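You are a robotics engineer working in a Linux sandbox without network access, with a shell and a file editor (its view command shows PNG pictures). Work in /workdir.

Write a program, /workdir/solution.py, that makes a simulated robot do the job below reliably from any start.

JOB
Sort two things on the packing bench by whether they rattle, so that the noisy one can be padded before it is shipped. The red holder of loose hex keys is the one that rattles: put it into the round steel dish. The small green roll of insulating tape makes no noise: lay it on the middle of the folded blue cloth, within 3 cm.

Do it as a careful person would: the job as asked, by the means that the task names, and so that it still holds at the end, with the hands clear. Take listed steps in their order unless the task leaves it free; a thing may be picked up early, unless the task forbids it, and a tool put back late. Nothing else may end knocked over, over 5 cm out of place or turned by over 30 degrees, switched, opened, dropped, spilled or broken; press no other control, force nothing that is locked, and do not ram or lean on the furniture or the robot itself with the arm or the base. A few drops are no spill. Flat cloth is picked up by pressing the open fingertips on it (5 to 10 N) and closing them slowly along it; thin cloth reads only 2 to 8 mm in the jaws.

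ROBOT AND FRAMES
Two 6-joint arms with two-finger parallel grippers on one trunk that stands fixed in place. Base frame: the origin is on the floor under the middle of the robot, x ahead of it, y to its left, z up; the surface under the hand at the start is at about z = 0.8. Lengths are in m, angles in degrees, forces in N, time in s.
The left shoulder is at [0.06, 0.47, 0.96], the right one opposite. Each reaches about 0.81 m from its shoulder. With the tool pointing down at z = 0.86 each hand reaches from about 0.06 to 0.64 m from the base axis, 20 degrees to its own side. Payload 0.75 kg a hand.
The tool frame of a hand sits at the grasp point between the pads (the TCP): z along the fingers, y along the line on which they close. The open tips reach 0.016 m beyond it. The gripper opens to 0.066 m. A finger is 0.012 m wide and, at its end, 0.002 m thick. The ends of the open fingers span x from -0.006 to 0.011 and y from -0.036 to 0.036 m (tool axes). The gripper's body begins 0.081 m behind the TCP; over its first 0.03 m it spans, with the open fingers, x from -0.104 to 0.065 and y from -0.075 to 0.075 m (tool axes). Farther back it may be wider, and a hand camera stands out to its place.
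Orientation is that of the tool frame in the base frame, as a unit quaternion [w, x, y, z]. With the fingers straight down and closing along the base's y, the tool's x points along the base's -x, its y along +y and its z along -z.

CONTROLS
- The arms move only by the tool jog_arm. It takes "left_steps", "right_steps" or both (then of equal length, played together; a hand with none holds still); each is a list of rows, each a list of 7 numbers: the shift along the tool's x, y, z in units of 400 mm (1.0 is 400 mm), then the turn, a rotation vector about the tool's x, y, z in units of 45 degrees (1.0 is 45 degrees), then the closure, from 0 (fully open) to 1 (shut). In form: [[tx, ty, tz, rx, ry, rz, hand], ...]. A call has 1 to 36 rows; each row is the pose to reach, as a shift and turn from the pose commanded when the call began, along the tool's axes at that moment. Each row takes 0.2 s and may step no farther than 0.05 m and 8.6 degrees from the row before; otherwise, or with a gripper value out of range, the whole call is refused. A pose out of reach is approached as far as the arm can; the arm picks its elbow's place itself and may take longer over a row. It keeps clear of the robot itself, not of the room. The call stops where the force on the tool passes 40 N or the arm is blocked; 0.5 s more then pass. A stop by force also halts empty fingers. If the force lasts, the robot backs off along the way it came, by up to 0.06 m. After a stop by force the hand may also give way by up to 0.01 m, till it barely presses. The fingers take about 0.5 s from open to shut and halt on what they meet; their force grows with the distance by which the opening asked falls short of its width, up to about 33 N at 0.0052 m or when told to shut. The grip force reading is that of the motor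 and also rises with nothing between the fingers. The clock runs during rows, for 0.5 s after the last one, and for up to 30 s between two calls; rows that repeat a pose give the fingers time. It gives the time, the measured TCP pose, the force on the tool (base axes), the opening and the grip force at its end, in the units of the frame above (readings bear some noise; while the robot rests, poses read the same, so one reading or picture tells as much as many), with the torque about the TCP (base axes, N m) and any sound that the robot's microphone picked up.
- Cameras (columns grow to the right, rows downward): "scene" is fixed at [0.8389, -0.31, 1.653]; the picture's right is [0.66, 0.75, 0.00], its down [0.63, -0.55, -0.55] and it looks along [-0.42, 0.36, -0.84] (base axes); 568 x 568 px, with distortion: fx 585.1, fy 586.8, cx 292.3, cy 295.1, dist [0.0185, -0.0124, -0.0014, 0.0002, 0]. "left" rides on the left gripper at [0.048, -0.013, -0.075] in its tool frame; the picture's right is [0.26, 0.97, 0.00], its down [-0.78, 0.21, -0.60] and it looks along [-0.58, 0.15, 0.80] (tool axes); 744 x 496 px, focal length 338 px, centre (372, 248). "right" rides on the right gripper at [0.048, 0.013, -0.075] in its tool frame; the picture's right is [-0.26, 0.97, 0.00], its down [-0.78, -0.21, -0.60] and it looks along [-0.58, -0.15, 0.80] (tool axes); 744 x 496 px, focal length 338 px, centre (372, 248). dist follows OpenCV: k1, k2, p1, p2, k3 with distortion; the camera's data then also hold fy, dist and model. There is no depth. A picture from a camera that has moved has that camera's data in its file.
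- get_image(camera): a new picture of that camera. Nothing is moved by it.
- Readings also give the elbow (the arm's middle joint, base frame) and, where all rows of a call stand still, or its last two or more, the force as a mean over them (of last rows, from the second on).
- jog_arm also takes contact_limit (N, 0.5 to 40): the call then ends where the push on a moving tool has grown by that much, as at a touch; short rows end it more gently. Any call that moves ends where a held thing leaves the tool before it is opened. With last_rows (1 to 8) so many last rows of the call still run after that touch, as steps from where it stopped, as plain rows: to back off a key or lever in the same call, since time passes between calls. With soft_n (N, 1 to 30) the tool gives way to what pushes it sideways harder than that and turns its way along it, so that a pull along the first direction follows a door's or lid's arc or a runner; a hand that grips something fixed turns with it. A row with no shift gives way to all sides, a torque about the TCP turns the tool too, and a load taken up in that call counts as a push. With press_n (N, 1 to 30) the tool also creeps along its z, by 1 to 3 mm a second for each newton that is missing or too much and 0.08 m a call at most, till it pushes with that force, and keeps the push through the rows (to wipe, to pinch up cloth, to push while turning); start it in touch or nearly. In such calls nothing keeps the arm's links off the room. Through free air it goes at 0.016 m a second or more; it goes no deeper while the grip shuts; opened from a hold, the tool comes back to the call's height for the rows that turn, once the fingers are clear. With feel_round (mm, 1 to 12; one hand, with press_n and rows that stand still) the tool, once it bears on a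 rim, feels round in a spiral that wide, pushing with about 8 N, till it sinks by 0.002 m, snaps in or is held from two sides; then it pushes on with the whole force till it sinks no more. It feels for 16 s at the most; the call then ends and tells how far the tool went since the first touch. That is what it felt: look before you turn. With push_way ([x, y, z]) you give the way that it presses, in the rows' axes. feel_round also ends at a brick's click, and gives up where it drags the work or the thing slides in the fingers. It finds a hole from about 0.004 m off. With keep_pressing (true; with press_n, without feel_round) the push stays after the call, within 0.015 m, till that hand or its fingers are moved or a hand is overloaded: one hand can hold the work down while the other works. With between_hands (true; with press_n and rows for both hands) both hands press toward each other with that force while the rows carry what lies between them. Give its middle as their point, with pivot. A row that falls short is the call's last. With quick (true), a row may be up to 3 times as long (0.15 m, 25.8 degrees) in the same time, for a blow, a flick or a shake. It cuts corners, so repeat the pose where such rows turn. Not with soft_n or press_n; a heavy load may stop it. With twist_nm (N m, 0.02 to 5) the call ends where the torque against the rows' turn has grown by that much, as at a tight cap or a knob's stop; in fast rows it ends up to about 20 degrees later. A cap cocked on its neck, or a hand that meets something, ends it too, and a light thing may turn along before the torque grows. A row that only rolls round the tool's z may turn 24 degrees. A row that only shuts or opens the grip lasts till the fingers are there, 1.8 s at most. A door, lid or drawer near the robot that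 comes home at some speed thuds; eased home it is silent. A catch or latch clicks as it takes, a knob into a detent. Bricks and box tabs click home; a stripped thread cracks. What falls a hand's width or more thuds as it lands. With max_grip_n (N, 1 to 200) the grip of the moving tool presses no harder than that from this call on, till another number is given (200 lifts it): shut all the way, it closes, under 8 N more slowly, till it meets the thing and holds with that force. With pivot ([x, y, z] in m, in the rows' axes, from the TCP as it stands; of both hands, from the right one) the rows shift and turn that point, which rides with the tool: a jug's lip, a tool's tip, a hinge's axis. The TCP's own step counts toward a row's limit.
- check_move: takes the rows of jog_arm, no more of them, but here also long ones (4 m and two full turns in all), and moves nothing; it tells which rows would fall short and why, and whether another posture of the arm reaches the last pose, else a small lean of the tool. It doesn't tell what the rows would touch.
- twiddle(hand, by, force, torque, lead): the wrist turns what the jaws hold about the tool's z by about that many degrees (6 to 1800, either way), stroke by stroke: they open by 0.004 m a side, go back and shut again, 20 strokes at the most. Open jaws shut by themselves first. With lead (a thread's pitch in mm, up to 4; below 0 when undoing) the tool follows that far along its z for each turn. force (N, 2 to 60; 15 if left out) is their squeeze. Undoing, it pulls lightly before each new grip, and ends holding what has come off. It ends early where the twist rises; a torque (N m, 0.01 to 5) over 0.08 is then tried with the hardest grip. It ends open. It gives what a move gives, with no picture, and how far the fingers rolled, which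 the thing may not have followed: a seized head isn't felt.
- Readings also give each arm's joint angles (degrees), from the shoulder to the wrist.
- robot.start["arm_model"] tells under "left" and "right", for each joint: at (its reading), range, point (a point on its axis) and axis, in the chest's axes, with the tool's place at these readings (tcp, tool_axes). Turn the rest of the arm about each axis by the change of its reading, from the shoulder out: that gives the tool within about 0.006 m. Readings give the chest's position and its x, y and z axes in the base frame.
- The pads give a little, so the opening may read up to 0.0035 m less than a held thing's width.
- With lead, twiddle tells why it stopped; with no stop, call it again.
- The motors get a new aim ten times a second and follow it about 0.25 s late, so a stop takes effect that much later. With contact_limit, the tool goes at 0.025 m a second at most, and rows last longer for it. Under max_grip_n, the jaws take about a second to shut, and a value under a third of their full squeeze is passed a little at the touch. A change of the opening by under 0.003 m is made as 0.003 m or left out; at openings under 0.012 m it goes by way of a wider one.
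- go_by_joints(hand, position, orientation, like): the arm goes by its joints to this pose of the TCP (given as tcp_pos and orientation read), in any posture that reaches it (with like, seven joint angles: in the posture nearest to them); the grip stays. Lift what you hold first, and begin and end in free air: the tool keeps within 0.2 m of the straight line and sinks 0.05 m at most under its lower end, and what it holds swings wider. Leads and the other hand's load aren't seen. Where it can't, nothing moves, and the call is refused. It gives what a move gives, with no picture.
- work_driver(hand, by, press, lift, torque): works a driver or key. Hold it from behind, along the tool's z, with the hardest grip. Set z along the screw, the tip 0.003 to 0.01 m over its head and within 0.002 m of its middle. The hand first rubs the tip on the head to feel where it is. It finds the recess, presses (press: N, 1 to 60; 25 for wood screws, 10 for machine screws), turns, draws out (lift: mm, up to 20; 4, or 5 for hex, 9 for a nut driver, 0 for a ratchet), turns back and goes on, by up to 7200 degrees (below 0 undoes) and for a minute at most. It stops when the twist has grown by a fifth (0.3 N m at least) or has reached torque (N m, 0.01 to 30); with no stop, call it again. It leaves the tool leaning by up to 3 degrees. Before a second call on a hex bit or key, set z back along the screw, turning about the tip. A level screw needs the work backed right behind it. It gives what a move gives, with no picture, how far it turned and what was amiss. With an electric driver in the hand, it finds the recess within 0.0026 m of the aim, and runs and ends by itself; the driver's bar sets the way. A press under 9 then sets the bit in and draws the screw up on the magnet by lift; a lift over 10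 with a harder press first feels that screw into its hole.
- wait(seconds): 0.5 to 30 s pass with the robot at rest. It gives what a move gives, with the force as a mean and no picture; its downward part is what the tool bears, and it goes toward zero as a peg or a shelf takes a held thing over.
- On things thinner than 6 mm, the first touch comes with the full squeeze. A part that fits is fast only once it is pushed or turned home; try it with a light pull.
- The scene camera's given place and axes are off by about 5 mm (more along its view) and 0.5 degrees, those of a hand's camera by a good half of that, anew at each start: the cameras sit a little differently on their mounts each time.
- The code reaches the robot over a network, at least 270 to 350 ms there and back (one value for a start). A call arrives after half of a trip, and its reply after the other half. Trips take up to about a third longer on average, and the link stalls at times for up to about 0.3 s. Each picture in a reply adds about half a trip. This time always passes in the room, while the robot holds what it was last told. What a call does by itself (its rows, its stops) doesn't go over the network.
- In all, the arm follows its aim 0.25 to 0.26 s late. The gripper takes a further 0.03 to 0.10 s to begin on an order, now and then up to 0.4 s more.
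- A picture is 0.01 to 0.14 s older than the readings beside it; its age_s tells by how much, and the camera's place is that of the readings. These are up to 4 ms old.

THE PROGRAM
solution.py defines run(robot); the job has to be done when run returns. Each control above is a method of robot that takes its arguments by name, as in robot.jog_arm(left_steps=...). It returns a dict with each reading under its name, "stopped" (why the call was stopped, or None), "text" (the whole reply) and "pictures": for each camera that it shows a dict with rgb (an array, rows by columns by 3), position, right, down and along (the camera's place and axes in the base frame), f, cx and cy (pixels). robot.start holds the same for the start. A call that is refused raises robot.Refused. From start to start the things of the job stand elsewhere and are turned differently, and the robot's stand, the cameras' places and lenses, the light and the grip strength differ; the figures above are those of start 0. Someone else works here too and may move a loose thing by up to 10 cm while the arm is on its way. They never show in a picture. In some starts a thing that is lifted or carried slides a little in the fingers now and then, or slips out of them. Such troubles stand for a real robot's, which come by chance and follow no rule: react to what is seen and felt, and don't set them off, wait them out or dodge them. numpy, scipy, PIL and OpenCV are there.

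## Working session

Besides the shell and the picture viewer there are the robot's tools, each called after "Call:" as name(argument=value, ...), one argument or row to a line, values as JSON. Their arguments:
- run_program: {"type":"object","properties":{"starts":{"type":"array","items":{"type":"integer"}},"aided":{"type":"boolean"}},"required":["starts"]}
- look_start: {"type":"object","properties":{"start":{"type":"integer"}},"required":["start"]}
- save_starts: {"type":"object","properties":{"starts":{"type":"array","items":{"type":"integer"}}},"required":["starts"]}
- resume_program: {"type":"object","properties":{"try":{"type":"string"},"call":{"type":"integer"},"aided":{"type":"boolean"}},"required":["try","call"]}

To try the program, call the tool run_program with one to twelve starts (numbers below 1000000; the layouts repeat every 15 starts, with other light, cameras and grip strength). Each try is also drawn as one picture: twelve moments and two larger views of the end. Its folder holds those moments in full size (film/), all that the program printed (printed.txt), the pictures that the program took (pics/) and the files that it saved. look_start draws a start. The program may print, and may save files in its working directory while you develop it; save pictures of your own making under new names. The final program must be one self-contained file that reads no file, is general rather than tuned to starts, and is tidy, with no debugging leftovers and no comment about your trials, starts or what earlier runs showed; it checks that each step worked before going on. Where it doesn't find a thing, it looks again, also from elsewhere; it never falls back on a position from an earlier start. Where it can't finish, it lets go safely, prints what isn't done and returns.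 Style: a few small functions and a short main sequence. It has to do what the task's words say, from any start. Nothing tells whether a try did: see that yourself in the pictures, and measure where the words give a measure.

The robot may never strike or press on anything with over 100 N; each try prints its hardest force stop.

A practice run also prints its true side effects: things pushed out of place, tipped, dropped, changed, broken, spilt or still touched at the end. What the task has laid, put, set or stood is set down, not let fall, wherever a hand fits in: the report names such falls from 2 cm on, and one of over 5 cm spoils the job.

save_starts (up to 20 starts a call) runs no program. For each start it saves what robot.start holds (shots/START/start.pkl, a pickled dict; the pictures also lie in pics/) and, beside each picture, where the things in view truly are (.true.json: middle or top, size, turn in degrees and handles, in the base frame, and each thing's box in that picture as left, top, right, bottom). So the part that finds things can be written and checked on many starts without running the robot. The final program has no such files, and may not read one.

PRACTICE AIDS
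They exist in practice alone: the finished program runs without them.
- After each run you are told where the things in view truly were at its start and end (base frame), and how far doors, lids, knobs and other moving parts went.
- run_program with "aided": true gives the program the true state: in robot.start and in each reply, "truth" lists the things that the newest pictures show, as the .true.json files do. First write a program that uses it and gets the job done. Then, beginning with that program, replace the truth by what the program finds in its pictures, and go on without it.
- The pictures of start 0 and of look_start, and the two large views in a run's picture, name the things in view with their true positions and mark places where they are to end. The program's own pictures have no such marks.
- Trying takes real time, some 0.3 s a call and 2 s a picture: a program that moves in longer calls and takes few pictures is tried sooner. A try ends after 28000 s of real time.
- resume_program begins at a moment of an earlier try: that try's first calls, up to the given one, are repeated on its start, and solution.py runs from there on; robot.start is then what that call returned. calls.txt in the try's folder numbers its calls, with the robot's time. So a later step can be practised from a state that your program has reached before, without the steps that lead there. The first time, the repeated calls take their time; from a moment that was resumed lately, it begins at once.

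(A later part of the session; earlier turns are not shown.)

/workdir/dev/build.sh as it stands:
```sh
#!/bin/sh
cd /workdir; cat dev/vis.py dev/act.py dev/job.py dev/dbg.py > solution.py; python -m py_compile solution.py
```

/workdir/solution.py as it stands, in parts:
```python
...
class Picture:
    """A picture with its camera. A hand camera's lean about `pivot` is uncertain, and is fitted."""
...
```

```bash
cd /workdir && cat dev/job.py; cat dev/dbg.py; cat dev/inject.py
```

```text
# ---------------------------------------------------------------- the job

# grip: from the thing's foot to the pads, along and across the heading; jaws: opening to take it;
# widths: range of openings that mean it is held; floor: height of the goal's top over the bench
Job = namedtuple('Job', 'thing goal side grip jaws widths floor')
JOBS = (Job(HOLDER, DISH, 'left', np.array([-0.015, 0, 0.016]), 0.060, (0.022, 0.039), 0.014),
        Job(TAPE, CLOTH, 'right', np.array([0, 0.023, 0.014]), 0.037, (0.008, 0.021), 0.020))
CARRY = BENCH + 0.08        # height of a carried thing's underside: clear of the dish, also if the arm sags
ATTEMPTS = 8


def scene_picture(robot):
    return Picture(robot.get_image(camera='scene')['pictures']['scene'])


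def views(robot, hands):
    """Pictures of the bench: from the scene camera with the hands out of the way, then from the hands."""
    for hand in hands:
        hand.park()
    yield scene_picture(robot)
    for hand in hands:
        hand.set_jaws(OPEN)
        for reach, bearing in ((0.28, 65), (0.48, 60), (0.48, 30), (0.28, 30)):
            heading = -hand.sign * bearing
            hand.settle(hand.shoulder + turn('z', heading) @ [reach, 0, 0.05], [heading, 0, 0], within=0.03)
            yield hand.look()
        hand.park()


def covers(goal, point):
    top = (goal.shape @ turn('z', goal.yaw).T + goal.foot)[:, :2].astype(np.float32)
    return cv2.pointPolygonTest(cv2.convexHull(top), tuple(point[:2]), False) > 0


def find_thing(picture, job, goal, like=None):
    """The job's thing, on its goal, on the bench or leaning. `like` is a sighting that tells how it lies."""
    if like and any(like.slope):
        return find_near(picture, job.thing, like.shape, like.foot, like.yaw, like.slope)
    shape = like.shape if like else None
    seen = goal and find_loose(picture, job.thing, BENCH + job.floor, shape)
    if not (seen and covers(goal, seen.foot)):
        seen = find_loose(picture, job.thing, BENCH, shape)
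    if job.thing is HOLDER and not like and (not seen or seen.miss > 1.7 * picture.pixel_size(seen.foot)):
        leaning = find_loose(picture, HOLDER, BENCH + 0.03, slope=(0, 0))
        if leaning and abs(leaning.slope[1]) > 13 and leaning.miss < 0.6 * (seen.miss if seen else 0.003):
            return leaning
    return seen


def is_placed(picture, job, seen, goal):
    """Whether the tape is near the cloth's middle, or a large red patch wholly within the dish's rim."""
    if job.goal is CLOTH:
        return seen is not None and apart(seen.foot, goal.foot) < 0.02
    for outline in patches(picture, HOLDER, BENCH + job.floor):
        flat = (picture.cast(outline, goal.foot[2] + DISH.shape[0, 2], goal.slope) - goal.foot)[:, :2]
        if np.linalg.norm(flat, axis=1).max() < 0.081 and cv2.contourArea(cv2.convexHull(np.float32(flat))) > 0.0012:
            return True
    return False


def survey(robot, hands, job):
    """Whether the thing lies on its goal, and the sightings of both."""
    seen = goal = None
    for picture in views(robot, hands):
        new_goal = find(picture, job.goal)
        goal = new_goal or goal
        new = find_thing(picture, job, goal)
        seen = new or seen
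        if new_goal and is_placed(picture, job, new, new_goal):
            return True, seen, goal
        if seen and goal:
            break
    return False, seen, goal


def along(yaw, heading):
    """The one of the two directions of the line `yaw` that is nearer to the heading."""
    return heading + (yaw - heading + 90) % 180 - 90


def choose_grip(hand, job, seen, goal):
    """Angles for taking the thing. They tilt as far as the goal will need, so that it is set down level."""
    at_goal = hand.easiest(goal.foot + job.floor * UP, job.grip, lambda tilt: (tilt / 25) ** 2)
    needed = 0 if at_goal is None else at_goal[1]
    headings, rolls = None, [0]
    if job.thing is HOLDER:
        headings, rolls = [along(seen.yaw, hand.outward(seen.foot))], [0, -6, 6, -12, 12]
    return hand.easiest(seen.foot, job.grip, lambda tilt: (tilt / 25) ** 2 + (max(needed - tilt, 0) / 6) ** 2,
                        headings, rolls)


def approach(job, seen, angles):
    """The point where the pads take the thing, and the way back from there along the fingers per unit of height."""
    fingers = attitude(*angles)[:, 2]
    return seen.foot + turn('z', angles[0]) @ job.grip + 0.0003 * abs(angles[2]) * UP, fingers / fingers[2]


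def line_up(hand, job, seen, goal):
    """Bring the jaws close over the thing by the hand's camera. Gives its last sighting, or None if it is lost."""
    shift = np.inf
    for _ in range(10):
        if shift > 0.03:
            hand.rise(BENCH + 0.10)
            angles, near = choose_grip(hand, job, seen, goal), False
            if angles is None:
                return None
        near = near or shift < 0.015
        point, slant = approach(job, seen, angles)
        standoff = 0.06 * slant if near else attitude(*angles) @ [0.02, 0, -0.11]
        if not hand.settle(point + standoff, angles, within=0.012):
            return None
        if near:
            hand.sink(point + 0.035 * slant, slant)
        last, seen = seen, find_thing(hand.look(), job, goal, seen if near else None)
        if seen is None:
            return None
        shift = apart(seen.foot, last.foot)
        skew = along(seen.yaw, angles[0]) - angles[0] if job.thing is HOLDER else 0
        angles[0] += skew
        if near and shift < 0.006 and abs(skew) < 4:
            return seen
    return None


def holds(hand, job):
    return hand.opening == 0 and job.widths[0] < hand.width < job.widths[1]


def pick(hand, job, seen, leeway):
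    """Take the thing that the jaws are over, at most `leeway` off its grip, and lift it. False if that fails."""
    point, slant = approach(job, seen, hand.angles)
    hand.sink(point, slant)
    if np.linalg.norm(hand.point - point) > leeway:
        return False
    hand.set_jaws(0)
    if holds(hand, job):
        hand.take(seen._replace(yaw=along(hand.angles[0], seen.yaw)))
        hand.rise(CARRY + job.grip[2])
    if not holds(hand, job):
        hand.set_jaws(job.jaws)
    return holds(hand, job)


def hemmed_in(seen, dish):
    """Whether the holder lies so close beside the dish that a finger would come down on the rim."""
    fingers = seen.foot + np.array([[0, 0.05, 0], [0, -0.05, 0]]) @ turn('z', seen.yaw).T
    return apart(seen.foot, dish.foot) > 0.08 > min(apart(finger, dish.foot) for finger in fingers)


def draw_clear(hand, seen, dish):
    """Draw the holder away from the dish, with the shut fingertips on its top."""
    top, away = seen.foot + np.ptp(seen.shape[:, 2]) * UP, (seen.foot - dish.foot) * [1, 1, 0]
    hand.rise(top[2] + 0.04)
    hand.set_jaws(0)
    if hand.settle(top + 0.04 * UP):
        hand.sink(top)
        hand.move(hand.point + 0.05 * away / np.linalg.norm(away), press_n=5)


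def check_load(hand, job, picture):
    """See how the held thing sits in the fingers, in case it has slid."""
    foot = hand.point + hand.axes @ hand.load.mean(0) - hand.shape.mean(0)
    held = find_near(picture, job.thing, hand.shape, foot, hand.angles[0], (0, 0))
    if held and np.linalg.norm(held.foot - foot) < 0.04:
        hand.take(held)


def carry(hand, job, spot, angles, back=0.0):
    """Carry the held thing over a spot, or `back` short of it. False if it is lost or the hand is stopped."""
    point = hand.holding_at(np.r_[spot[:2], CARRY], angles) - turn('z', angles[0]) @ [back, 0, 0]
    return (holds(hand, job) and hand.rise(point[2])
            and hand.settle(point, angles, 0.006 + back / 10, or_higher=True) and holds(hand, job))


def set_down(hand, job, spot):
    """Lower the held thing onto a spot, and let go unless it has met something on the way."""
    point = hand.holding_at(spot, hand.angles)
    hand.sink(point - 0.004 * UP)
    rests = holds(hand, job) and hand.point[2] < point[2] + 0.015
    if rests:
        hand.set_jaws(hand.width + 0.016)
    hand.rise(CARRY + job.grip[2])
    return rests


def look_for_goal(robot, hand, job, expected, offset, short):
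    """Where the goal is seen with the thing in hand. The scene camera, off by `offset`, backs the hand's up."""
    picture = hand.look()
    if short:
        check_load(hand, job, picture)
    picture.hide(hand.point + hand.load @ hand.axes.T)
    close = find(picture, job.goal, expected)
    afar = (short or not close) and find(scene_picture(robot), job.goal)
    return ([close.foot] if close else []) + ([afar.foot + offset] if afar else [])


def place(robot, hand, job, goal, offset, tilt):
    """Look at the goal from short of it and from over it, and set the thing down where the looks agree."""
    feet = [goal.foot + offset]
    for attempt in range(5):
        spot = np.mean(feet, 0)
        angles = hand.easiest(spot + job.floor * UP, job.grip, lambda other: ((other - tilt) / 5) ** 2)
        for back in (0.09, 0):
            if angles is None or not carry(hand, job, np.mean(feet, 0), angles, back):
                break
            new = look_for_goal(robot, hand, job, goal._replace(foot=spot), offset, short=back > 0)
            if new and min(apart(foot, spot) for foot in new) > 0.035:      # the goal was moved
                feet = new[-1:]
                break
            feet += [foot for foot in new if apart(foot, spot) < 0.035]
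        else:
            if len(feet) > 1 and (new or attempt > 0) and set_down(hand, job, np.mean(feet, 0) + job.floor * UP):
                return True
    return False


def put_back(hand, job, spot, angles):
    """Let go of a thing that is still held: where it was taken, or else on whatever is below it."""
    for _ in range(3):
        if not holds(hand, job) or (carry(hand, job, spot, angles) and set_down(hand, job, spot)):
            return
    hand.sink(hand.holding_at(np.r_[hand.point[:2], BENCH], hand.angles))
    hand.set_jaws(job.jaws)


def deliver(robot, hand, job, seen, taken, goal):
    """Bring the thing, `seen` from afar and `taken` at close sight, to its goal. The hand is empty afterwards."""
    heading, tilt, _ = hand.angles
    pitch = taken.slope[1] * np.cos(np.radians(taken.yaw - heading))
    offset = (taken.foot - seen.foot) * [1, 1, 0]       # the scene camera's error, unless the thing was moved
    if np.linalg.norm(offset) > 0.03 or pitch:
        offset = np.zeros(3)
    placed = place(robot, hand, job, goal, offset, tilt + pitch)
    put_back(hand, job, taken.foot, np.array([heading, tilt, 0]))
    return placed


def do_job(robot, hands, job):
    """Move the thing until it has been set down and is seen on its goal. False if that doesn't come about."""
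    hand, slipped = hands[job.side], False
    for attempt in range(ATTEMPTS + 1):
        done, seen, goal = survey(robot, sorted(hands.values(), key=lambda other: other is not hand), job)
        if (done and not slipped) or not (seen and goal) or attempt == ATTEMPTS:
            return done
        hand.set_jaws(job.jaws)
        close, slipped = line_up(hand, job, seen, goal), False
        if close and job.goal is DISH and hemmed_in(seen, goal):
            draw_clear(hand, close, goal)
        elif close and pick(hand, job, close, leeway=min(0.008 + 0.0025 * attempt, 0.02)):
            slipped = not deliver(robot, hand, job, seen, close, goal)


def run(robot):
    readings = dict(robot.start)
    hands = {side: Hand(robot, readings, side) for side in ('left', 'right')}
    for job in JOBS:
        do_job(robot, hands, job)
    undone = [job for job in JOBS if not do_job(robot, hands, job)]     # both have to hold at the end
    for hand in hands.values():
        hand.park()
    for job in undone:
        print(f'Not done: the {job.thing.name} is not seen in its place, the {job.goal.name}.')


# ---- development instrumentation
import pickle, traceback, time as _time
np.set_printoptions(suppress=True, linewidth=200)
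LOG = []
_OUT = open('trace.txt', 'w')
_print = print
def print(*a):
    _print(*a); _print(*a, file=_OUT)
def tr(*a):
    _print(*a, file=_OUT)
def fmt(s):
    return None if s is None else (np.round(s.foot * 1000).astype(int).tolist(), round(float(s.yaw)), np.round(s.slope, 1).tolist(), round(float(s.miss) * 1000, 1), round(float(s.seen), 2), 'SIDE' if s.shape is HOLDER_ON_ITS_SIDE else '')
_move, _jaws, _run = Hand.move, Hand.set_jaws, run
def move(self, point, angles=None, **k):
    d = np.linalg.norm(point - self.point)
    ok = _move(self, point, angles, **k); r = self.readings
    tr(f"{r['time_s']:.0f} {self.side[0]} d{d*1000:.0f} at", np.round(self.point * 1000).astype(int), 'err', np.round((self.point - point) * 1000).astype(int), np.round(self.angles).astype(int), 'q', np.round(r[self.side + '_joint angles']).astype(int)[[3, 4, 5, 6]], 'F', np.round(r[self.side + '_ft_force']).astype(int), f'w{self.width*1000:.1f}', r['stopped'] or '')
    if r['stopped']: EV.append('SLIP' if 'left the tool' in r['stopped'] else 'STOP:' + r['stopped'][28:60])
    if abs(r[self.side + '_joint angles'][4]) > 140: EV.append('FLIP')
    return ok
def jaws(self, *a, **k):
    _jaws(self, *a, **k); tr('   jaws', np.round(a, 4), self.width, self.readings[self.side + '_gripper_force'], np.round(self.point * 1000), self.readings['stopped'] or '')
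Hand.move, Hand.set_jaws = move, jaws
EV = []
def _wrap(name, form, event=None):
    f = globals()[name]
    def g(*a, **k):
        r = f(*a, **k); tr('    ', name, form(r, a))
        if event: EV.append(event(r, a))
        return r
    globals()[name] = g
_wrap('find_thing', lambda r, a: fmt(r))
_wrap('draw_clear', lambda r, a: r, lambda r, a: 'DRAW')
_wrap('find_near', lambda r, a: (fmt(r), 'exp', np.round(a[3] * 1000)))
_wrap('find', lambda r, a: (a[1].name, fmt(r), [round(float(v), 2) for v in DBG] if a[1] is DISH else ''))
_wrap('is_placed', lambda r, a: r)
_wrap('choose_grip', lambda r, a: r, lambda r, a: 'grip' + ('None' if r is None else '%d' % r[1]))
_wrap('survey', lambda r, a: r[0], lambda r, a: 'S+' if r[0] else 'S' if r[1] and r[2] else 'S?')
_wrap('line_up', lambda r, a: fmt(r), lambda r, a: ('lean' if any(r.slope) else 'side' if r.shape is HOLDER_ON_ITS_SIDE else 'lined') if r else 'LOST')
_wrap('pick', lambda r, a: bool(r), lambda r, a: 'picked' if r else 'NOPICK')
_wrap('set_down', lambda r, a: r, lambda r, a: 'down' if r else 'NODOWN')
_wrap('put_back', lambda r, a: r)
_wrap('deliver', lambda r, a: r, lambda r, a: '.' if r else 'UNDELIVERED')
class Spy:
    def __init__(self, robot): self.r = robot; self.start = robot.start; self.last = robot.start; self.n = 0; self.Refused = robot.Refused
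    def __getattr__(self, name):
        def call(**k):
            r = getattr(self.r, name)(**k); self.n += 1
            if name == 'get_image':
                LOG.append((self.n, k['camera'], {a: b for a, b in self.last.items() if a not in ('pictures', 'text')}, {a: b for a, b in r['pictures'][k['camera']].items() if a != 'rgb'}, r.get('truth')))
                tr('  pic', len(LOG) - 1, k['camera'], 'call', self.n, ' '.join(f"{t['name'][:4]}{t['centre']}{t.get('yaw')}" for t in r.get('truth') or [] if t['name'][:4] in ('hex ', 'insu', 'stee', 'fold')))
            elif 'time_s' in r:
                self.last = r
                extra = [l for l in r['text'].split('\n') if not l.startswith(('time_s', 'left', 'right', 'chest', 'stops so'))]
                if extra: tr('   TEXT', extra)
            return r
        return call
def run(robot):
    spy = Spy(robot)
    try:
        _run(spy)
    finally:
        print(' '.join(EV), '| pics', len(LOG), 'calls', spy.n, 't', spy.last['time_s'])
        pickle.dump(LOG, open('log.pkl', 'wb')); pickle.dump(dict(robot.start), open('start.pkl', 'wb')); _OUT.close()

# ---- practice only: let the thing fall at a chosen place near its goal
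_place = place
DROPS = {}
def place(robot, hand, job, goal, offset, tilt):
    rng = np.random.default_rng(int(robot.start['pictures']['scene']['rgb'][::37, ::41].sum()) + len(job.side))
    if job.side in WHICH and job.side not in DROPS:
        DROPS[job.side] = 1
        angles = hand.easiest(goal.foot + job.floor * UP, job.grip, lambda other: ((other - tilt) / 5) ** 2)
        if WHICH[job.side] == 'beside':
            way = rng.choice([-1, 1]); angles[0] += way * rng.uniform(10, 40); back = rng.uniform(0.093, 0.10)
            spot = goal.foot + offset + turn('z', angles[0]) @ [rng.uniform(-0.02, 0.02), way * back, 0]
            carry(hand, job, spot, angles)
            hand.sink(hand.holding_at(np.r_[spot[:2], 0.838], hand.angles))
        else:
            back = rng.uniform(*WHICH[job.side])
            angles[0] += rng.uniform(-35, 35)
            carry(hand, job, goal.foot + offset + np.r_[rng.uniform(-0.02, 0.02, 2), 0], angles, back)
        hand.set_jaws(hand.width + 0.008); hand.rise(CARRY + 0.02)
        EV.append('DROP%d' % (back * 1000)); tr('DROP')
        return False
    return _place(robot, hand, job, goal, offset, tilt)
```

```bash
cd /workdir && ls runs | tail -12; grep -v '^[0-9]* [lr] d' runs/015_start34/trace.txt | cut -c1-250 | head -80; cat runs/015_start34/printed.txt
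```

```text
014_start20
014_start23
014_start24
014_start28
015_start17
015_start18
015_start20
015_start29
015_start30
015_start31
015_start34
015_start40
  pic 0 scene call 3 hex [0.442, 0.153, 0.814]89.0 stee[0.688, 0.132, 0.821]-103.0 insu[0.323, 0.055, 0.809]-111.0 fold[0.544, -0.085, 0.81]-21.0
     find ('steel dish', ([690, 135, 800], 0, [0.0, -0.0], 0.0, 1.0, ''), [1.31, 1.0, 1.31])
     find_thing ([444, 154, 800], 90, [-0.0, 0.0], 1.2, 1.0, 'SIDE')
     is_placed False
     survey False
   jaws [0.06] 0.0589 0.1 [ 291.  400. 1039.] 
     choose_grip [-89.78048368  39.           0.        ]
  pic 1 left call 6 hex [0.442, 0.153, 0.814]89.0 stee[0.688, 0.132, 0.821]-103.0 insu[0.323, 0.055, 0.809]-111.0 fold[0.544, -0.085, 0.81]-21.0
     find_thing ([447, 148, 802], 89, [-0.0, -0.0], 0.2, 1.0, '')
  pic 2 left call 13 hex [0.496, 0.153, 0.814]89.0 stee[0.688, 0.132, 0.821]-103.0 insu[0.323, 0.055, 0.809]-111.0 fold[0.544, -0.085, 0.81]-21.0
     find_thing ([500, 152, 797], 89, [-0.0, 0.0], 0.3, 0.81, '')
     choose_grip [-90.62833009  39.           0.        ]
  pic 3 left call 18 hex [0.496, 0.153, 0.814]89.0 stee[0.688, 0.132, 0.821]-103.0 insu[0.323, 0.055, 0.809]-111.0 fold[0.544, -0.085, 0.81]-21.0
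     find_thing ([500, 149, 803], 89, [-0.0, 0.0], 0.3, 1.0, '')
  pic 4 left call 24 hex [0.496, 0.153, 0.814]89.0 stee[0.688, 0.132, 0.821]-103.0 insu[0.323, 0.055, 0.809]-111.0 fold[0.544, -0.085, 0.81]-21.0
     find_thing ([499, 152, 801], 89, [-0.0, -0.0], 0.3, 0.69, '')
     line_up ([499, 152, 801], 89, [-0.0, -0.0], 0.3, 0.69, '')
   jaws [0] 0.0356 32.5 [499. 166. 817.] 
   TEXT ['stopped in row 10 (left hand): the held thing left the tool; the commanded pose is now the measured one']
   jaws [0.06] 0.0601 0.1 [491. 168. 898.] 
     pick False
  pic 5 scene call 36 hex [0.488, 0.16, 0.814]75.0 stee[0.688, 0.132, 0.821]-103.0 insu[0.323, 0.055, 0.809]-111.0 fold[0.544, -0.085, 0.81]-21.0
     find ('steel dish', ([690, 135, 800], 0, [0.0, -0.0], 0.0, 1.0, ''), [1.3, 1.0, 1.3])
     find_thing ([486, 161, 800], 75, [-0.0, 0.0], 1.0, 1.0, '')
     is_placed False
     survey False
   jaws [0.06] 0.0601 0.1 [ 289.  400. 1043.] 
     choose_grip [-104.6476421   39.           0.       ]
  pic 6 left call 39 hex [0.488, 0.16, 0.814]75.0 stee[0.688, 0.132, 0.821]-103.0 insu[0.323, 0.055, 0.809]-111.0 fold[0.544, -0.085, 0.81]-21.0
     find_thing ([491, 154, 801], 76, [-0.0, 0.0], 0.3, 1.0, '')
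  pic 7 left call 46 hex [0.488, 0.16, 0.814]75.0 stee[0.688, 0.132, 0.821]-103.0 insu[0.323, 0.055, 0.809]-111.0 fold[0.544, -0.085, 0.81]-21.0
     find_thing ([490, 158, 800], 76, [-0.0, 0.0], 0.2, 0.69, '')
     line_up ([490, 158, 800], 76, [-0.0, 0.0], 0.2, 0.69, '')
   jaws [0] 0.0356 33.0 [495. 172. 816.] 
     pick True
   jaws [0.0434] 0.0434 0.1 [631. 165. 926.] 
DROP
     put_back None
     deliver False
  pic 8 scene call 58 hex [0.671, 0.142, 0.846]104.0 stee[0.689, 0.132, 0.821]-102.0 insu[0.323, 0.055, 0.809]-111.0 fold[0.544, -0.085, 0.81]-21.0
     find ('steel dish', ([691, 134, 800], 0, [0.0, -0.0], 0.0, 0.91, ''), [1.36, 0.91, 1.5])
     find_thing ([682, 152, 843], 99, [-8.6, -16.7], 2.4, 0.5, 'SIDE')
     is_placed True
     survey True
   jaws [0.06] 0.0603 0.1 [ 292.  398. 1037.] 
     choose_grip [-80.77216883  45.          12.        ]
  pic 9 left call 61 hex [0.671, 0.142, 0.846]104.0 stee[0.689, 0.132, 0.821]-102.0 insu[0.323, 0.055, 0.809]-111.0 fold[0.544, -0.085, 0.81]-21.0
     find_thing ([693, 111, 836], 106, [-0.0, -0.0], 1.2, 0.83, '')
     choose_grip None
     line_up None
  pic 10 scene call 63 hex [0.671, 0.142, 0.846]104.0 stee[0.689, 0.132, 0.821]-102.0 insu[0.323, 0.055, 0.809]-111.0 fold[0.544, -0.085, 0.81]-21.0
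     find ('steel dish', ([691, 134, 800], 0, [0.0, 0.0], 0.0, 0.9, ''), [1.35, 0.9, 1.5])
     find_thing ([674, 149, 836], 103, [-0.4, -15.1], 1.0, 0.4, 'SIDE')
     is_placed True
     survey True
  pic 11 scene call 64 hex [0.671, 0.142, 0.846]104.0 stee[0.689, 0.132, 0.821]-102.0 insu[0.323, 0.055, 0.809]-111.0 fold[0.544, -0.085, 0.81]-21.0
     find ('blue cloth', ([546, -83, 800], 159, [0.0, -0.0], 1.3, 1.01, ''), '')
     find_thing ([322, 55, 800], 21, [0.0, -0.0], 0.7, 0.83, '')
     is_placed False
     survey False
   jaws [0.037] 0.037 0.2 [ 290. -400. 1040.] 
     choose_grip [63.49664612 24.          0.        ]
  pic 12 right call 67 hex [0.671, 0.142, 0.846]104.0 stee[0.689, 0.132, 0.821]-102.0 insu[0.323, 0.055, 0.809]-111.0 fold[0.544, -0.085, 0.81]-21.0
     find_thing ([324, 49, 799], 32, [-0.0, -0.0], 0.2, 0.92, '')
  pic 13 right call 73 hex [0.671, 0.142, 0.846]104.0 stee[0.689, 0.132, 0.821]-102.0 insu[0.323, 0.055, 0.809]-111.0 fold[0.544, -0.085, 0.81]-21.0
     find_thing ([326, 49, 799], 22, [-0.0, -0.0], 0.2, 0.88, '')
     line_up ([326, 49, 799], 22, [-0.0, -0.0], 0.2, 0.88, '')
   jaws [0] 0.0148 32.8 [305.  62. 814.] 
     pick True
   jaws [0.0214] 0.0216 0.0 [ 475. -127.  900.] 
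DROP
     put_back None
     deliver False
  pic 14 scene call 85 hex [0.671, 0.142, 0.846]104.0 stee[0.689, 0.132, 0.821]-102.0 insu[0.493, -0.134, 0.83]-121.0 fold[0.544, -0.085, 0.81]-21.0
     find ('blue cloth', ([546, -82, 800], 69, [-0.0, 0.0], 0.8, 0.89, ''), '')
     find_thing ([493, -136, 820], 25, [-0.0, 0.0], 0.9, 1.0, '')
     is_placed False
     survey False
   jaws [0.037] 0.0375 0.1 [ 290. -400. 1042.] 
     choose_grip [37.66360917 24.          0.        ]
S grip39 grip39 lined SLIP NOPICK S grip39 lined picked DROP61 UNDELIVERED S+ grip45 gripNone LOST S+ S grip24 lined picked DROP65 UNDELIVERED S grip24 lined picked down . S+ S+ S+ | pics 23 calls 124 t 263.6
```

```bash
cd /workdir && cat dev/lay.py; python dev/lay.py 2>&1 | head -40; ls runs/015_start34 runs/015_start34/film
```

```text
import json,pickle,numpy as np
for s in range(15):
    T={}
    for c in ('scene','left','right'):
        j=json.load(open(f'shots/{s}/pics/000_{c}.true.json'))
        for t in (j if isinstance(j,list) else j['things']): T[t['name']]=t
    if s==0: print(json.dumps(list(T.values()))[:2500])
    g=lambda k:[t for n,t in T.items() if n.startswith(k)][0]
    out=f'{s:2d}'
    for k,sg in (('hex ',1),('stee',1),('insu',-1),('fold',-1)):
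        t=g(k); p=np.array(t['centre']); d=np.hypot(p[0]-.06,p[1]-.47*sg); a=np.degrees(np.arctan2(p[1]-.47*sg,p[0]-.06))
        out+=f' | {k} {p[0]:.2f} {p[1]:5.2f} d{d:.3f}'+(f' off{(t["yaw"]-a+90)%180-90:4.0f}' if k=='hex ' else '')
    print(out)
st=pickle.load(open('shots/0/start.pkl','rb')); print(st['arm_model']['left'])
[{"name": "hex key set", "centre": [0.375, 0.106, 0.814], "size": [0.105, 0.036, 0.028], "yaw": -51.0, "tilt": 0, "foot_top_z": [0.8, 0.828], "box": [623, 0, 744, 112]}, {"name": "steel parts dish", "centre": [0.565, 0.213, 0.821], "size": [0.15, 0.146, 0.042], "yaw": -47.0, "tilt": 0, "foot_top_z": [0.8, 0.842]}, {"name": "insulating tape", "centre": [0.334, -0.113, 0.809], "size": [0.062, 0.062, 0.019], "yaw": 151.0, "tilt": 0, "foot_top_z": [0.8, 0.819], "box": [384, 29, 460, 114]}, {"name": "folded cleaning cloth", "centre": [0.564, -0.161, 0.81], "size": [0.161, 0.168, 0.02], "yaw": 175.0, "tilt": 0, "foot_top_z": [0.8, 0.82], "box": [347, 214, 492, 329]}]
 0 | hex  0.38  0.11 d0.481 off  -2 | stee 0.56  0.21 d0.567 | insu 0.33 -0.11 d0.450 | fold 0.56 -0.16 d0.591
 1 | hex  0.35  0.15 d0.431 off   1 | stee 0.60  0.08 d0.665 | insu 0.26 -0.05 d0.461 | fold 0.36 -0.24 d0.383
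 2 | hex  0.40  0.18 d0.447 off  -8 | stee 0.61  0.21 d0.612 | insu 0.27 -0.02 d0.500 | fold 0.38 -0.21 d0.414
 3 | hex  0.34  0.13 d0.442 off  80 | stee 0.52  0.14 d0.567 | insu 0.47 -0.06 d0.582 | fold 0.41 -0.22 d0.435
 4 | hex  0.44  0.15 d0.496 off -51 | stee 0.69  0.13 d0.713 | insu 0.32  0.06 d0.587 | fold 0.54 -0.09 d0.618
 5 | hex  0.26  0.17 d0.359 off  34 | stee 0.62  0.16 d0.637 | insu 0.35  0.06 d0.609 | fold 0.36 -0.23 d0.387
 6 | hex  0.40  0.16 d0.461 off  76 | stee 0.57  0.12 d0.619 | insu 0.53 -0.06 d0.625 | fold 0.48 -0.34 d0.442
 7 | hex  0.28  0.16 d0.381 off  -2 | stee 0.61  0.11 d0.655 | insu 0.30 -0.02 d0.508 | fold 0.47 -0.34 d0.429
 8 | hex  0.33  0.25 d0.343 off  18 | stee 0.51  0.21 d0.521 | insu 0.35 -0.01 d0.538 | fold 0.51 -0.12 d0.571
 9 | hex  0.32  0.21 d0.362 off -12 | stee 0.56  0.27 d0.534 | insu 0.33 -0.01 d0.531 | fold 0.38 -0.22 d0.405
10 | hex  0.31  0.19 d0.379 off -12 | stee 0.74  0.22 d0.723 | insu 0.53  0.01 d0.673 | fold 0.48 -0.17 d0.518
11 | hex  0.44  0.22 d0.456 off -28 | stee 0.68  0.20 d0.675 | insu 0.50  0.01 d0.651 | fold 0.34 -0.12 d0.448
12 | hex  0.37  0.12 d0.472 off -12 | stee 0.69  0.30 d0.648 | insu 0.40 -0.03 d0.561 | fold 0.57 -0.10 d0.634
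13 | hex  0.50  0.19 d0.520 off -13 | stee 0.71  0.17 d0.720 | insu 0.41  0.08 d0.655 | fold 0.45 -0.16 d0.498
14 | hex  0.33  0.06 d0.494 off  55 | stee 0.56  0.27 d0.541 | insu 0.47  0.07 d0.679 | fold 0.46 -0.13 d0.525
{'at': [50.52, 9.41, 0.0, 84.14, 0.02, 87.2, 50.48], 'range': [[-175.0, 175.0], [-104.0, 70.0], [0.0, 0.0], [2.0, 178.0], [-175.0, 175.0], [-105.0, 126.0], [-175.0, 175.0]], 'point': [[0.06, 0.47, -0.048], [0.06, 0.47, 0.0], [0.06, 0.47, 0.0], [0.1285, 0.3868, 0.2862], [0.2555, 0.2327, 0.2739], [0.3189, 0.1557, 0.2677], [0.318, 0.1567, 0.1629]], 'axis': [[0.0, 0.0, -1.0], [0.7718, 0.6358, 0.0], [0.0, 0.0, 0.0], [0.7718, 0.6358, 0.0], [-0.6346, 0.7704, 0.0619], [0.7718, 0.6358, -0.0003], [0.0085, -0.0098, 0.9999]], 'slides': [False, False, False, False, False, False, False], 'tcp': [0.3173, 0.1577, 0.0679], 'tool_axes': [[-1.0, -0.0001, 0.0077], [0.0, 1.0, 0.0098], [-0.0077, 0.0098, -0.9999]]}
runs/015_start34:
calls.txt
film
film.png
log.pkl
pics
printed.txt
solution.py
start.pkl
trace.txt

runs/015_start34/film:
00_0s.png
01_22s.png
02_39s.png
03_62s.png
04_86s.png
05_111s.png
06_127s.png
07_153s.png
08_193s.png
09_226s.png
10_256s.png
11_267s.png
```

```bash
cd /workdir && cat dev/mont.py; ls runs/015_start34/pics | head -30; python dev/mont.py runs/015_start34 8,9,10
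```

```text
import sys,glob
from PIL import Image,ImageDraw
d=sys.argv[1]; f=[x for x in sorted(glob.glob(d+'/pics/*.png')) if '/000_' not in x]
idx=[int(a) for a in sys.argv[2].split(',')] if len(sys.argv)>2 else range(len(f))
W,H=372,248; C=5
M=Image.new('RGB',(W*C,H*((len(idx)+C-1)//C)))
for n,i in enumerate(idx):
    im=Image.open(f[i]); im.thumbnail((W,H)); ImageDraw.Draw(im).text((3,3),str(i),fill=(255,255,0))
    M.paste(im,(W*(n%C),H*(n//C)))
M.save('/tmp/m.png')
000_left.json
000_left.png
000_right.json
000_right.png
000_scene.json
000_scene.png
004_scene.json
004_scene.png
008_left.json
008_left.png
017_left.json
017_left.png
024_left.json
024_left.png
032_left.json
032_left.png
048_scene.json
048_scene.png
052_left.json
052_left.png
061_left.json
061_left.png
077_scene.json
077_scene.png
081_left.json
081_left.png
083_scene.json
083_scene.png
084_scene.json
084_scene.png
```

View /tmp/m.png

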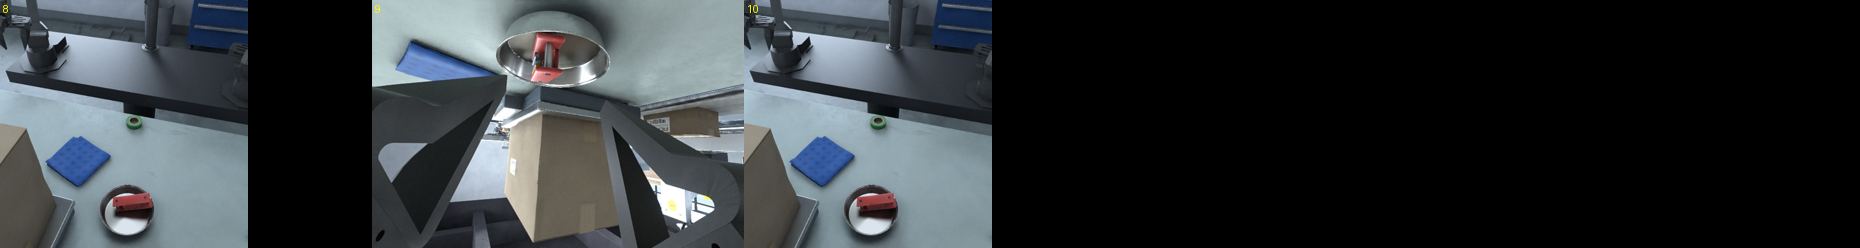

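```bash
cd /workdir && cat > dev/blind.py <<'EOF'

# ---- practice only: the scene camera shows nothing
_scene_picture = scene_picture
def scene_picture(robot):
    data = dict(robot.get_image(camera='scene')['pictures']['scene'])
    rgb = data['rgb']
    data['rgb'] = (np.zeros_like(rgb) + np.median(rgb[300:].reshape(-1, 3), 0).astype(np.uint8))
    return Picture(data)
EOF
sh dev/build.sh && cat dev/blind.py >> solution.py && python -m py_compile solution.py && echo ok
```

```text
ok
```

Call:
run_program(
  starts=[32,33,40,43],
  aided=true,
)

```text
start 32: the program ran to its end; ended at 377 s after 171 calls; force stops 0; side effects: none; picture: runs/016_start32/film.png
truly, at the start (base frame, m): hex key set middle [0.399, 0.179, 0.814], turned 131.0 degrees; steel parts dish middle [0.613, 0.207, 0.821], turned -151.0 degrees; insulating tape middle [0.271, -0.017, 0.809], turned 113.0 degrees; folded cleaning cloth middle [0.382, -0.21, 0.81], turned -171.0 degrees
truly, at the end (base frame, m): hex key set middle [0.613, 0.203, 0.828], turned 155.0 degrees; steel parts dish middle [0.613, 0.207, 0.821], turned -151.0 degrees; insulating tape middle [0.394, -0.218, 0.83], turned 92.0 degrees; folded cleaning cloth middle [0.382, -0.21, 0.81], turned -171.0 degrees; pen middle [0.53, 0.5, 0.805], turned -96.0 degrees; marker pen middle [0.6, 0.48, 0.809], turned -82.0 degrees; tare key middle [0.645, -0.375, 0.85], slid to -0.0 (shut 0.0, open 0.002); shipping label middle [0.54, -0.64, 0.801], turned -85.0 degrees
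truly, parts that move: tare key slides from 0 (shut) to 2 (open) mm: -0 at the start, -0 to -0 on the way, -0 at the end
S grip18 lined picked down . S+ S grip0 lined picked down . S grip0 lined picked down . S+ S+ S+ | pics 39 calls 171 t 377.0

start 33: the program ran to its end; ended at 294 s after 130 calls; force stops 0; side effects: none; picture: runs/016_start33/film.png
truly, at the start (base frame, m): hex key set middle [0.34, 0.128, 0.814], turned -151.0 degrees; steel parts dish middle [0.522, 0.142, 0.821], turned 62.0 degrees; insulating tape middle [0.472, -0.059, 0.809], turned 155.0 degrees; folded cleaning cloth middle [0.415, -0.219, 0.81], turned 170.0 degrees
truly, at the end (base frame, m): hex key set middle [0.52, 0.142, 0.828], turned 141.0 degrees; steel parts dish middle [0.522, 0.142, 0.821], turned 63.0 degrees; insulating tape middle [0.414, -0.222, 0.83], turned 146.0 degrees; folded cleaning cloth middle [0.413, -0.22, 0.81], turned 170.0 degrees; shipping label middle [0.59, -0.59, 0.801], turned -85.0 degrees; tare key middle [0.695, -0.325, 0.85], slid to -0.0 (shut 0.0, open 0.002)
truly, parts that move: tare key slides from 0 (shut) to 2 (open) mm: -0 at the start, -0 to -0 on the way, -0 at the end
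S grip3 grip3 lined picked down . S+ S grip12 lined picked down . S+ S+ S+ | pics 29 calls 130 t 294.2

start 40: the program ran to its end; ended at 386 s after 168 calls; force stops 0; side effects: none; picture: runs/016_start40/film.png
truly, at the start (base frame, m): hex key set middle [0.312, 0.187, 0.814], turned 120.0 degrees; steel parts dish middle [0.737, 0.216, 0.821], turned -174.0 degrees; insulating tape middle [0.529, 0.013, 0.809], turned -169.0 degrees; folded cleaning cloth middle [0.485, -0.174, 0.81], turned 76.0 degrees; tare key middle [0.695, -0.275, 0.85], slid to -0.0 (shut 0.0, open 0.002)
truly, at the end (base frame, m): hex key set middle [0.739, 0.22, 0.828], turned 159.0 degrees; steel parts dish middle [0.738, 0.217, 0.821], turned -172.0 degrees; insulating tape middle [0.479, -0.171, 0.83], turned 166.0 degrees; folded cleaning cloth middle [0.485, -0.174, 0.81], turned 76.0 degrees; shipping label middle [0.59, -0.54, 0.801], turned -85.0 degrees
truly, parts that move: tare key slides from 0 (shut) to 2 (open) mm: -0 at the start, -0 to -0 on the way, -0 at the end
S grip33 grip39 lined SLIP NOPICK S grip39 lined picked down . S+ S grip36 lined picked down . S+ S+ S+ | pics 40 calls 168 t 385.4

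start 43: the program ran to its end; ended at 369 s after 167 calls; force stops 0; side effects: none; picture: runs/016_start43/film.png
truly, at the start (base frame, m): hex key set middle [0.498, 0.189, 0.814], turned -46.0 degrees; steel parts dish middle [0.715, 0.172, 0.821], turned 143.0 degrees; insulating tape middle [0.41, 0.084, 0.809], turned -156.0 degrees; folded cleaning cloth middle [0.449, -0.159, 0.81], turned 107.0 degrees
truly, at the end (base frame, m): hex key set middle [0.72, 0.175, 0.828], turned -25.0 degrees; steel parts dish middle [0.715, 0.172, 0.821], turned 143.0 degrees; insulating tape middle [0.443, -0.152, 0.83], turned -172.0 degrees; folded cleaning cloth middle [0.444, -0.157, 0.81], turned 107.0 degrees; pen middle [0.63, 0.55, 0.805], turned -96.0 degrees
truly, parts that move: tare key slides from 0 (shut) to 2 (open) mm: -0 at the start, -0 to -0 on the way, -0 at the end
S grip39 grip36 lined picked down . S+ S grip33 lined NOPICK S grip36 lined picked down . S+ S+ S+ | pics 42 calls 167 t 368.6
```

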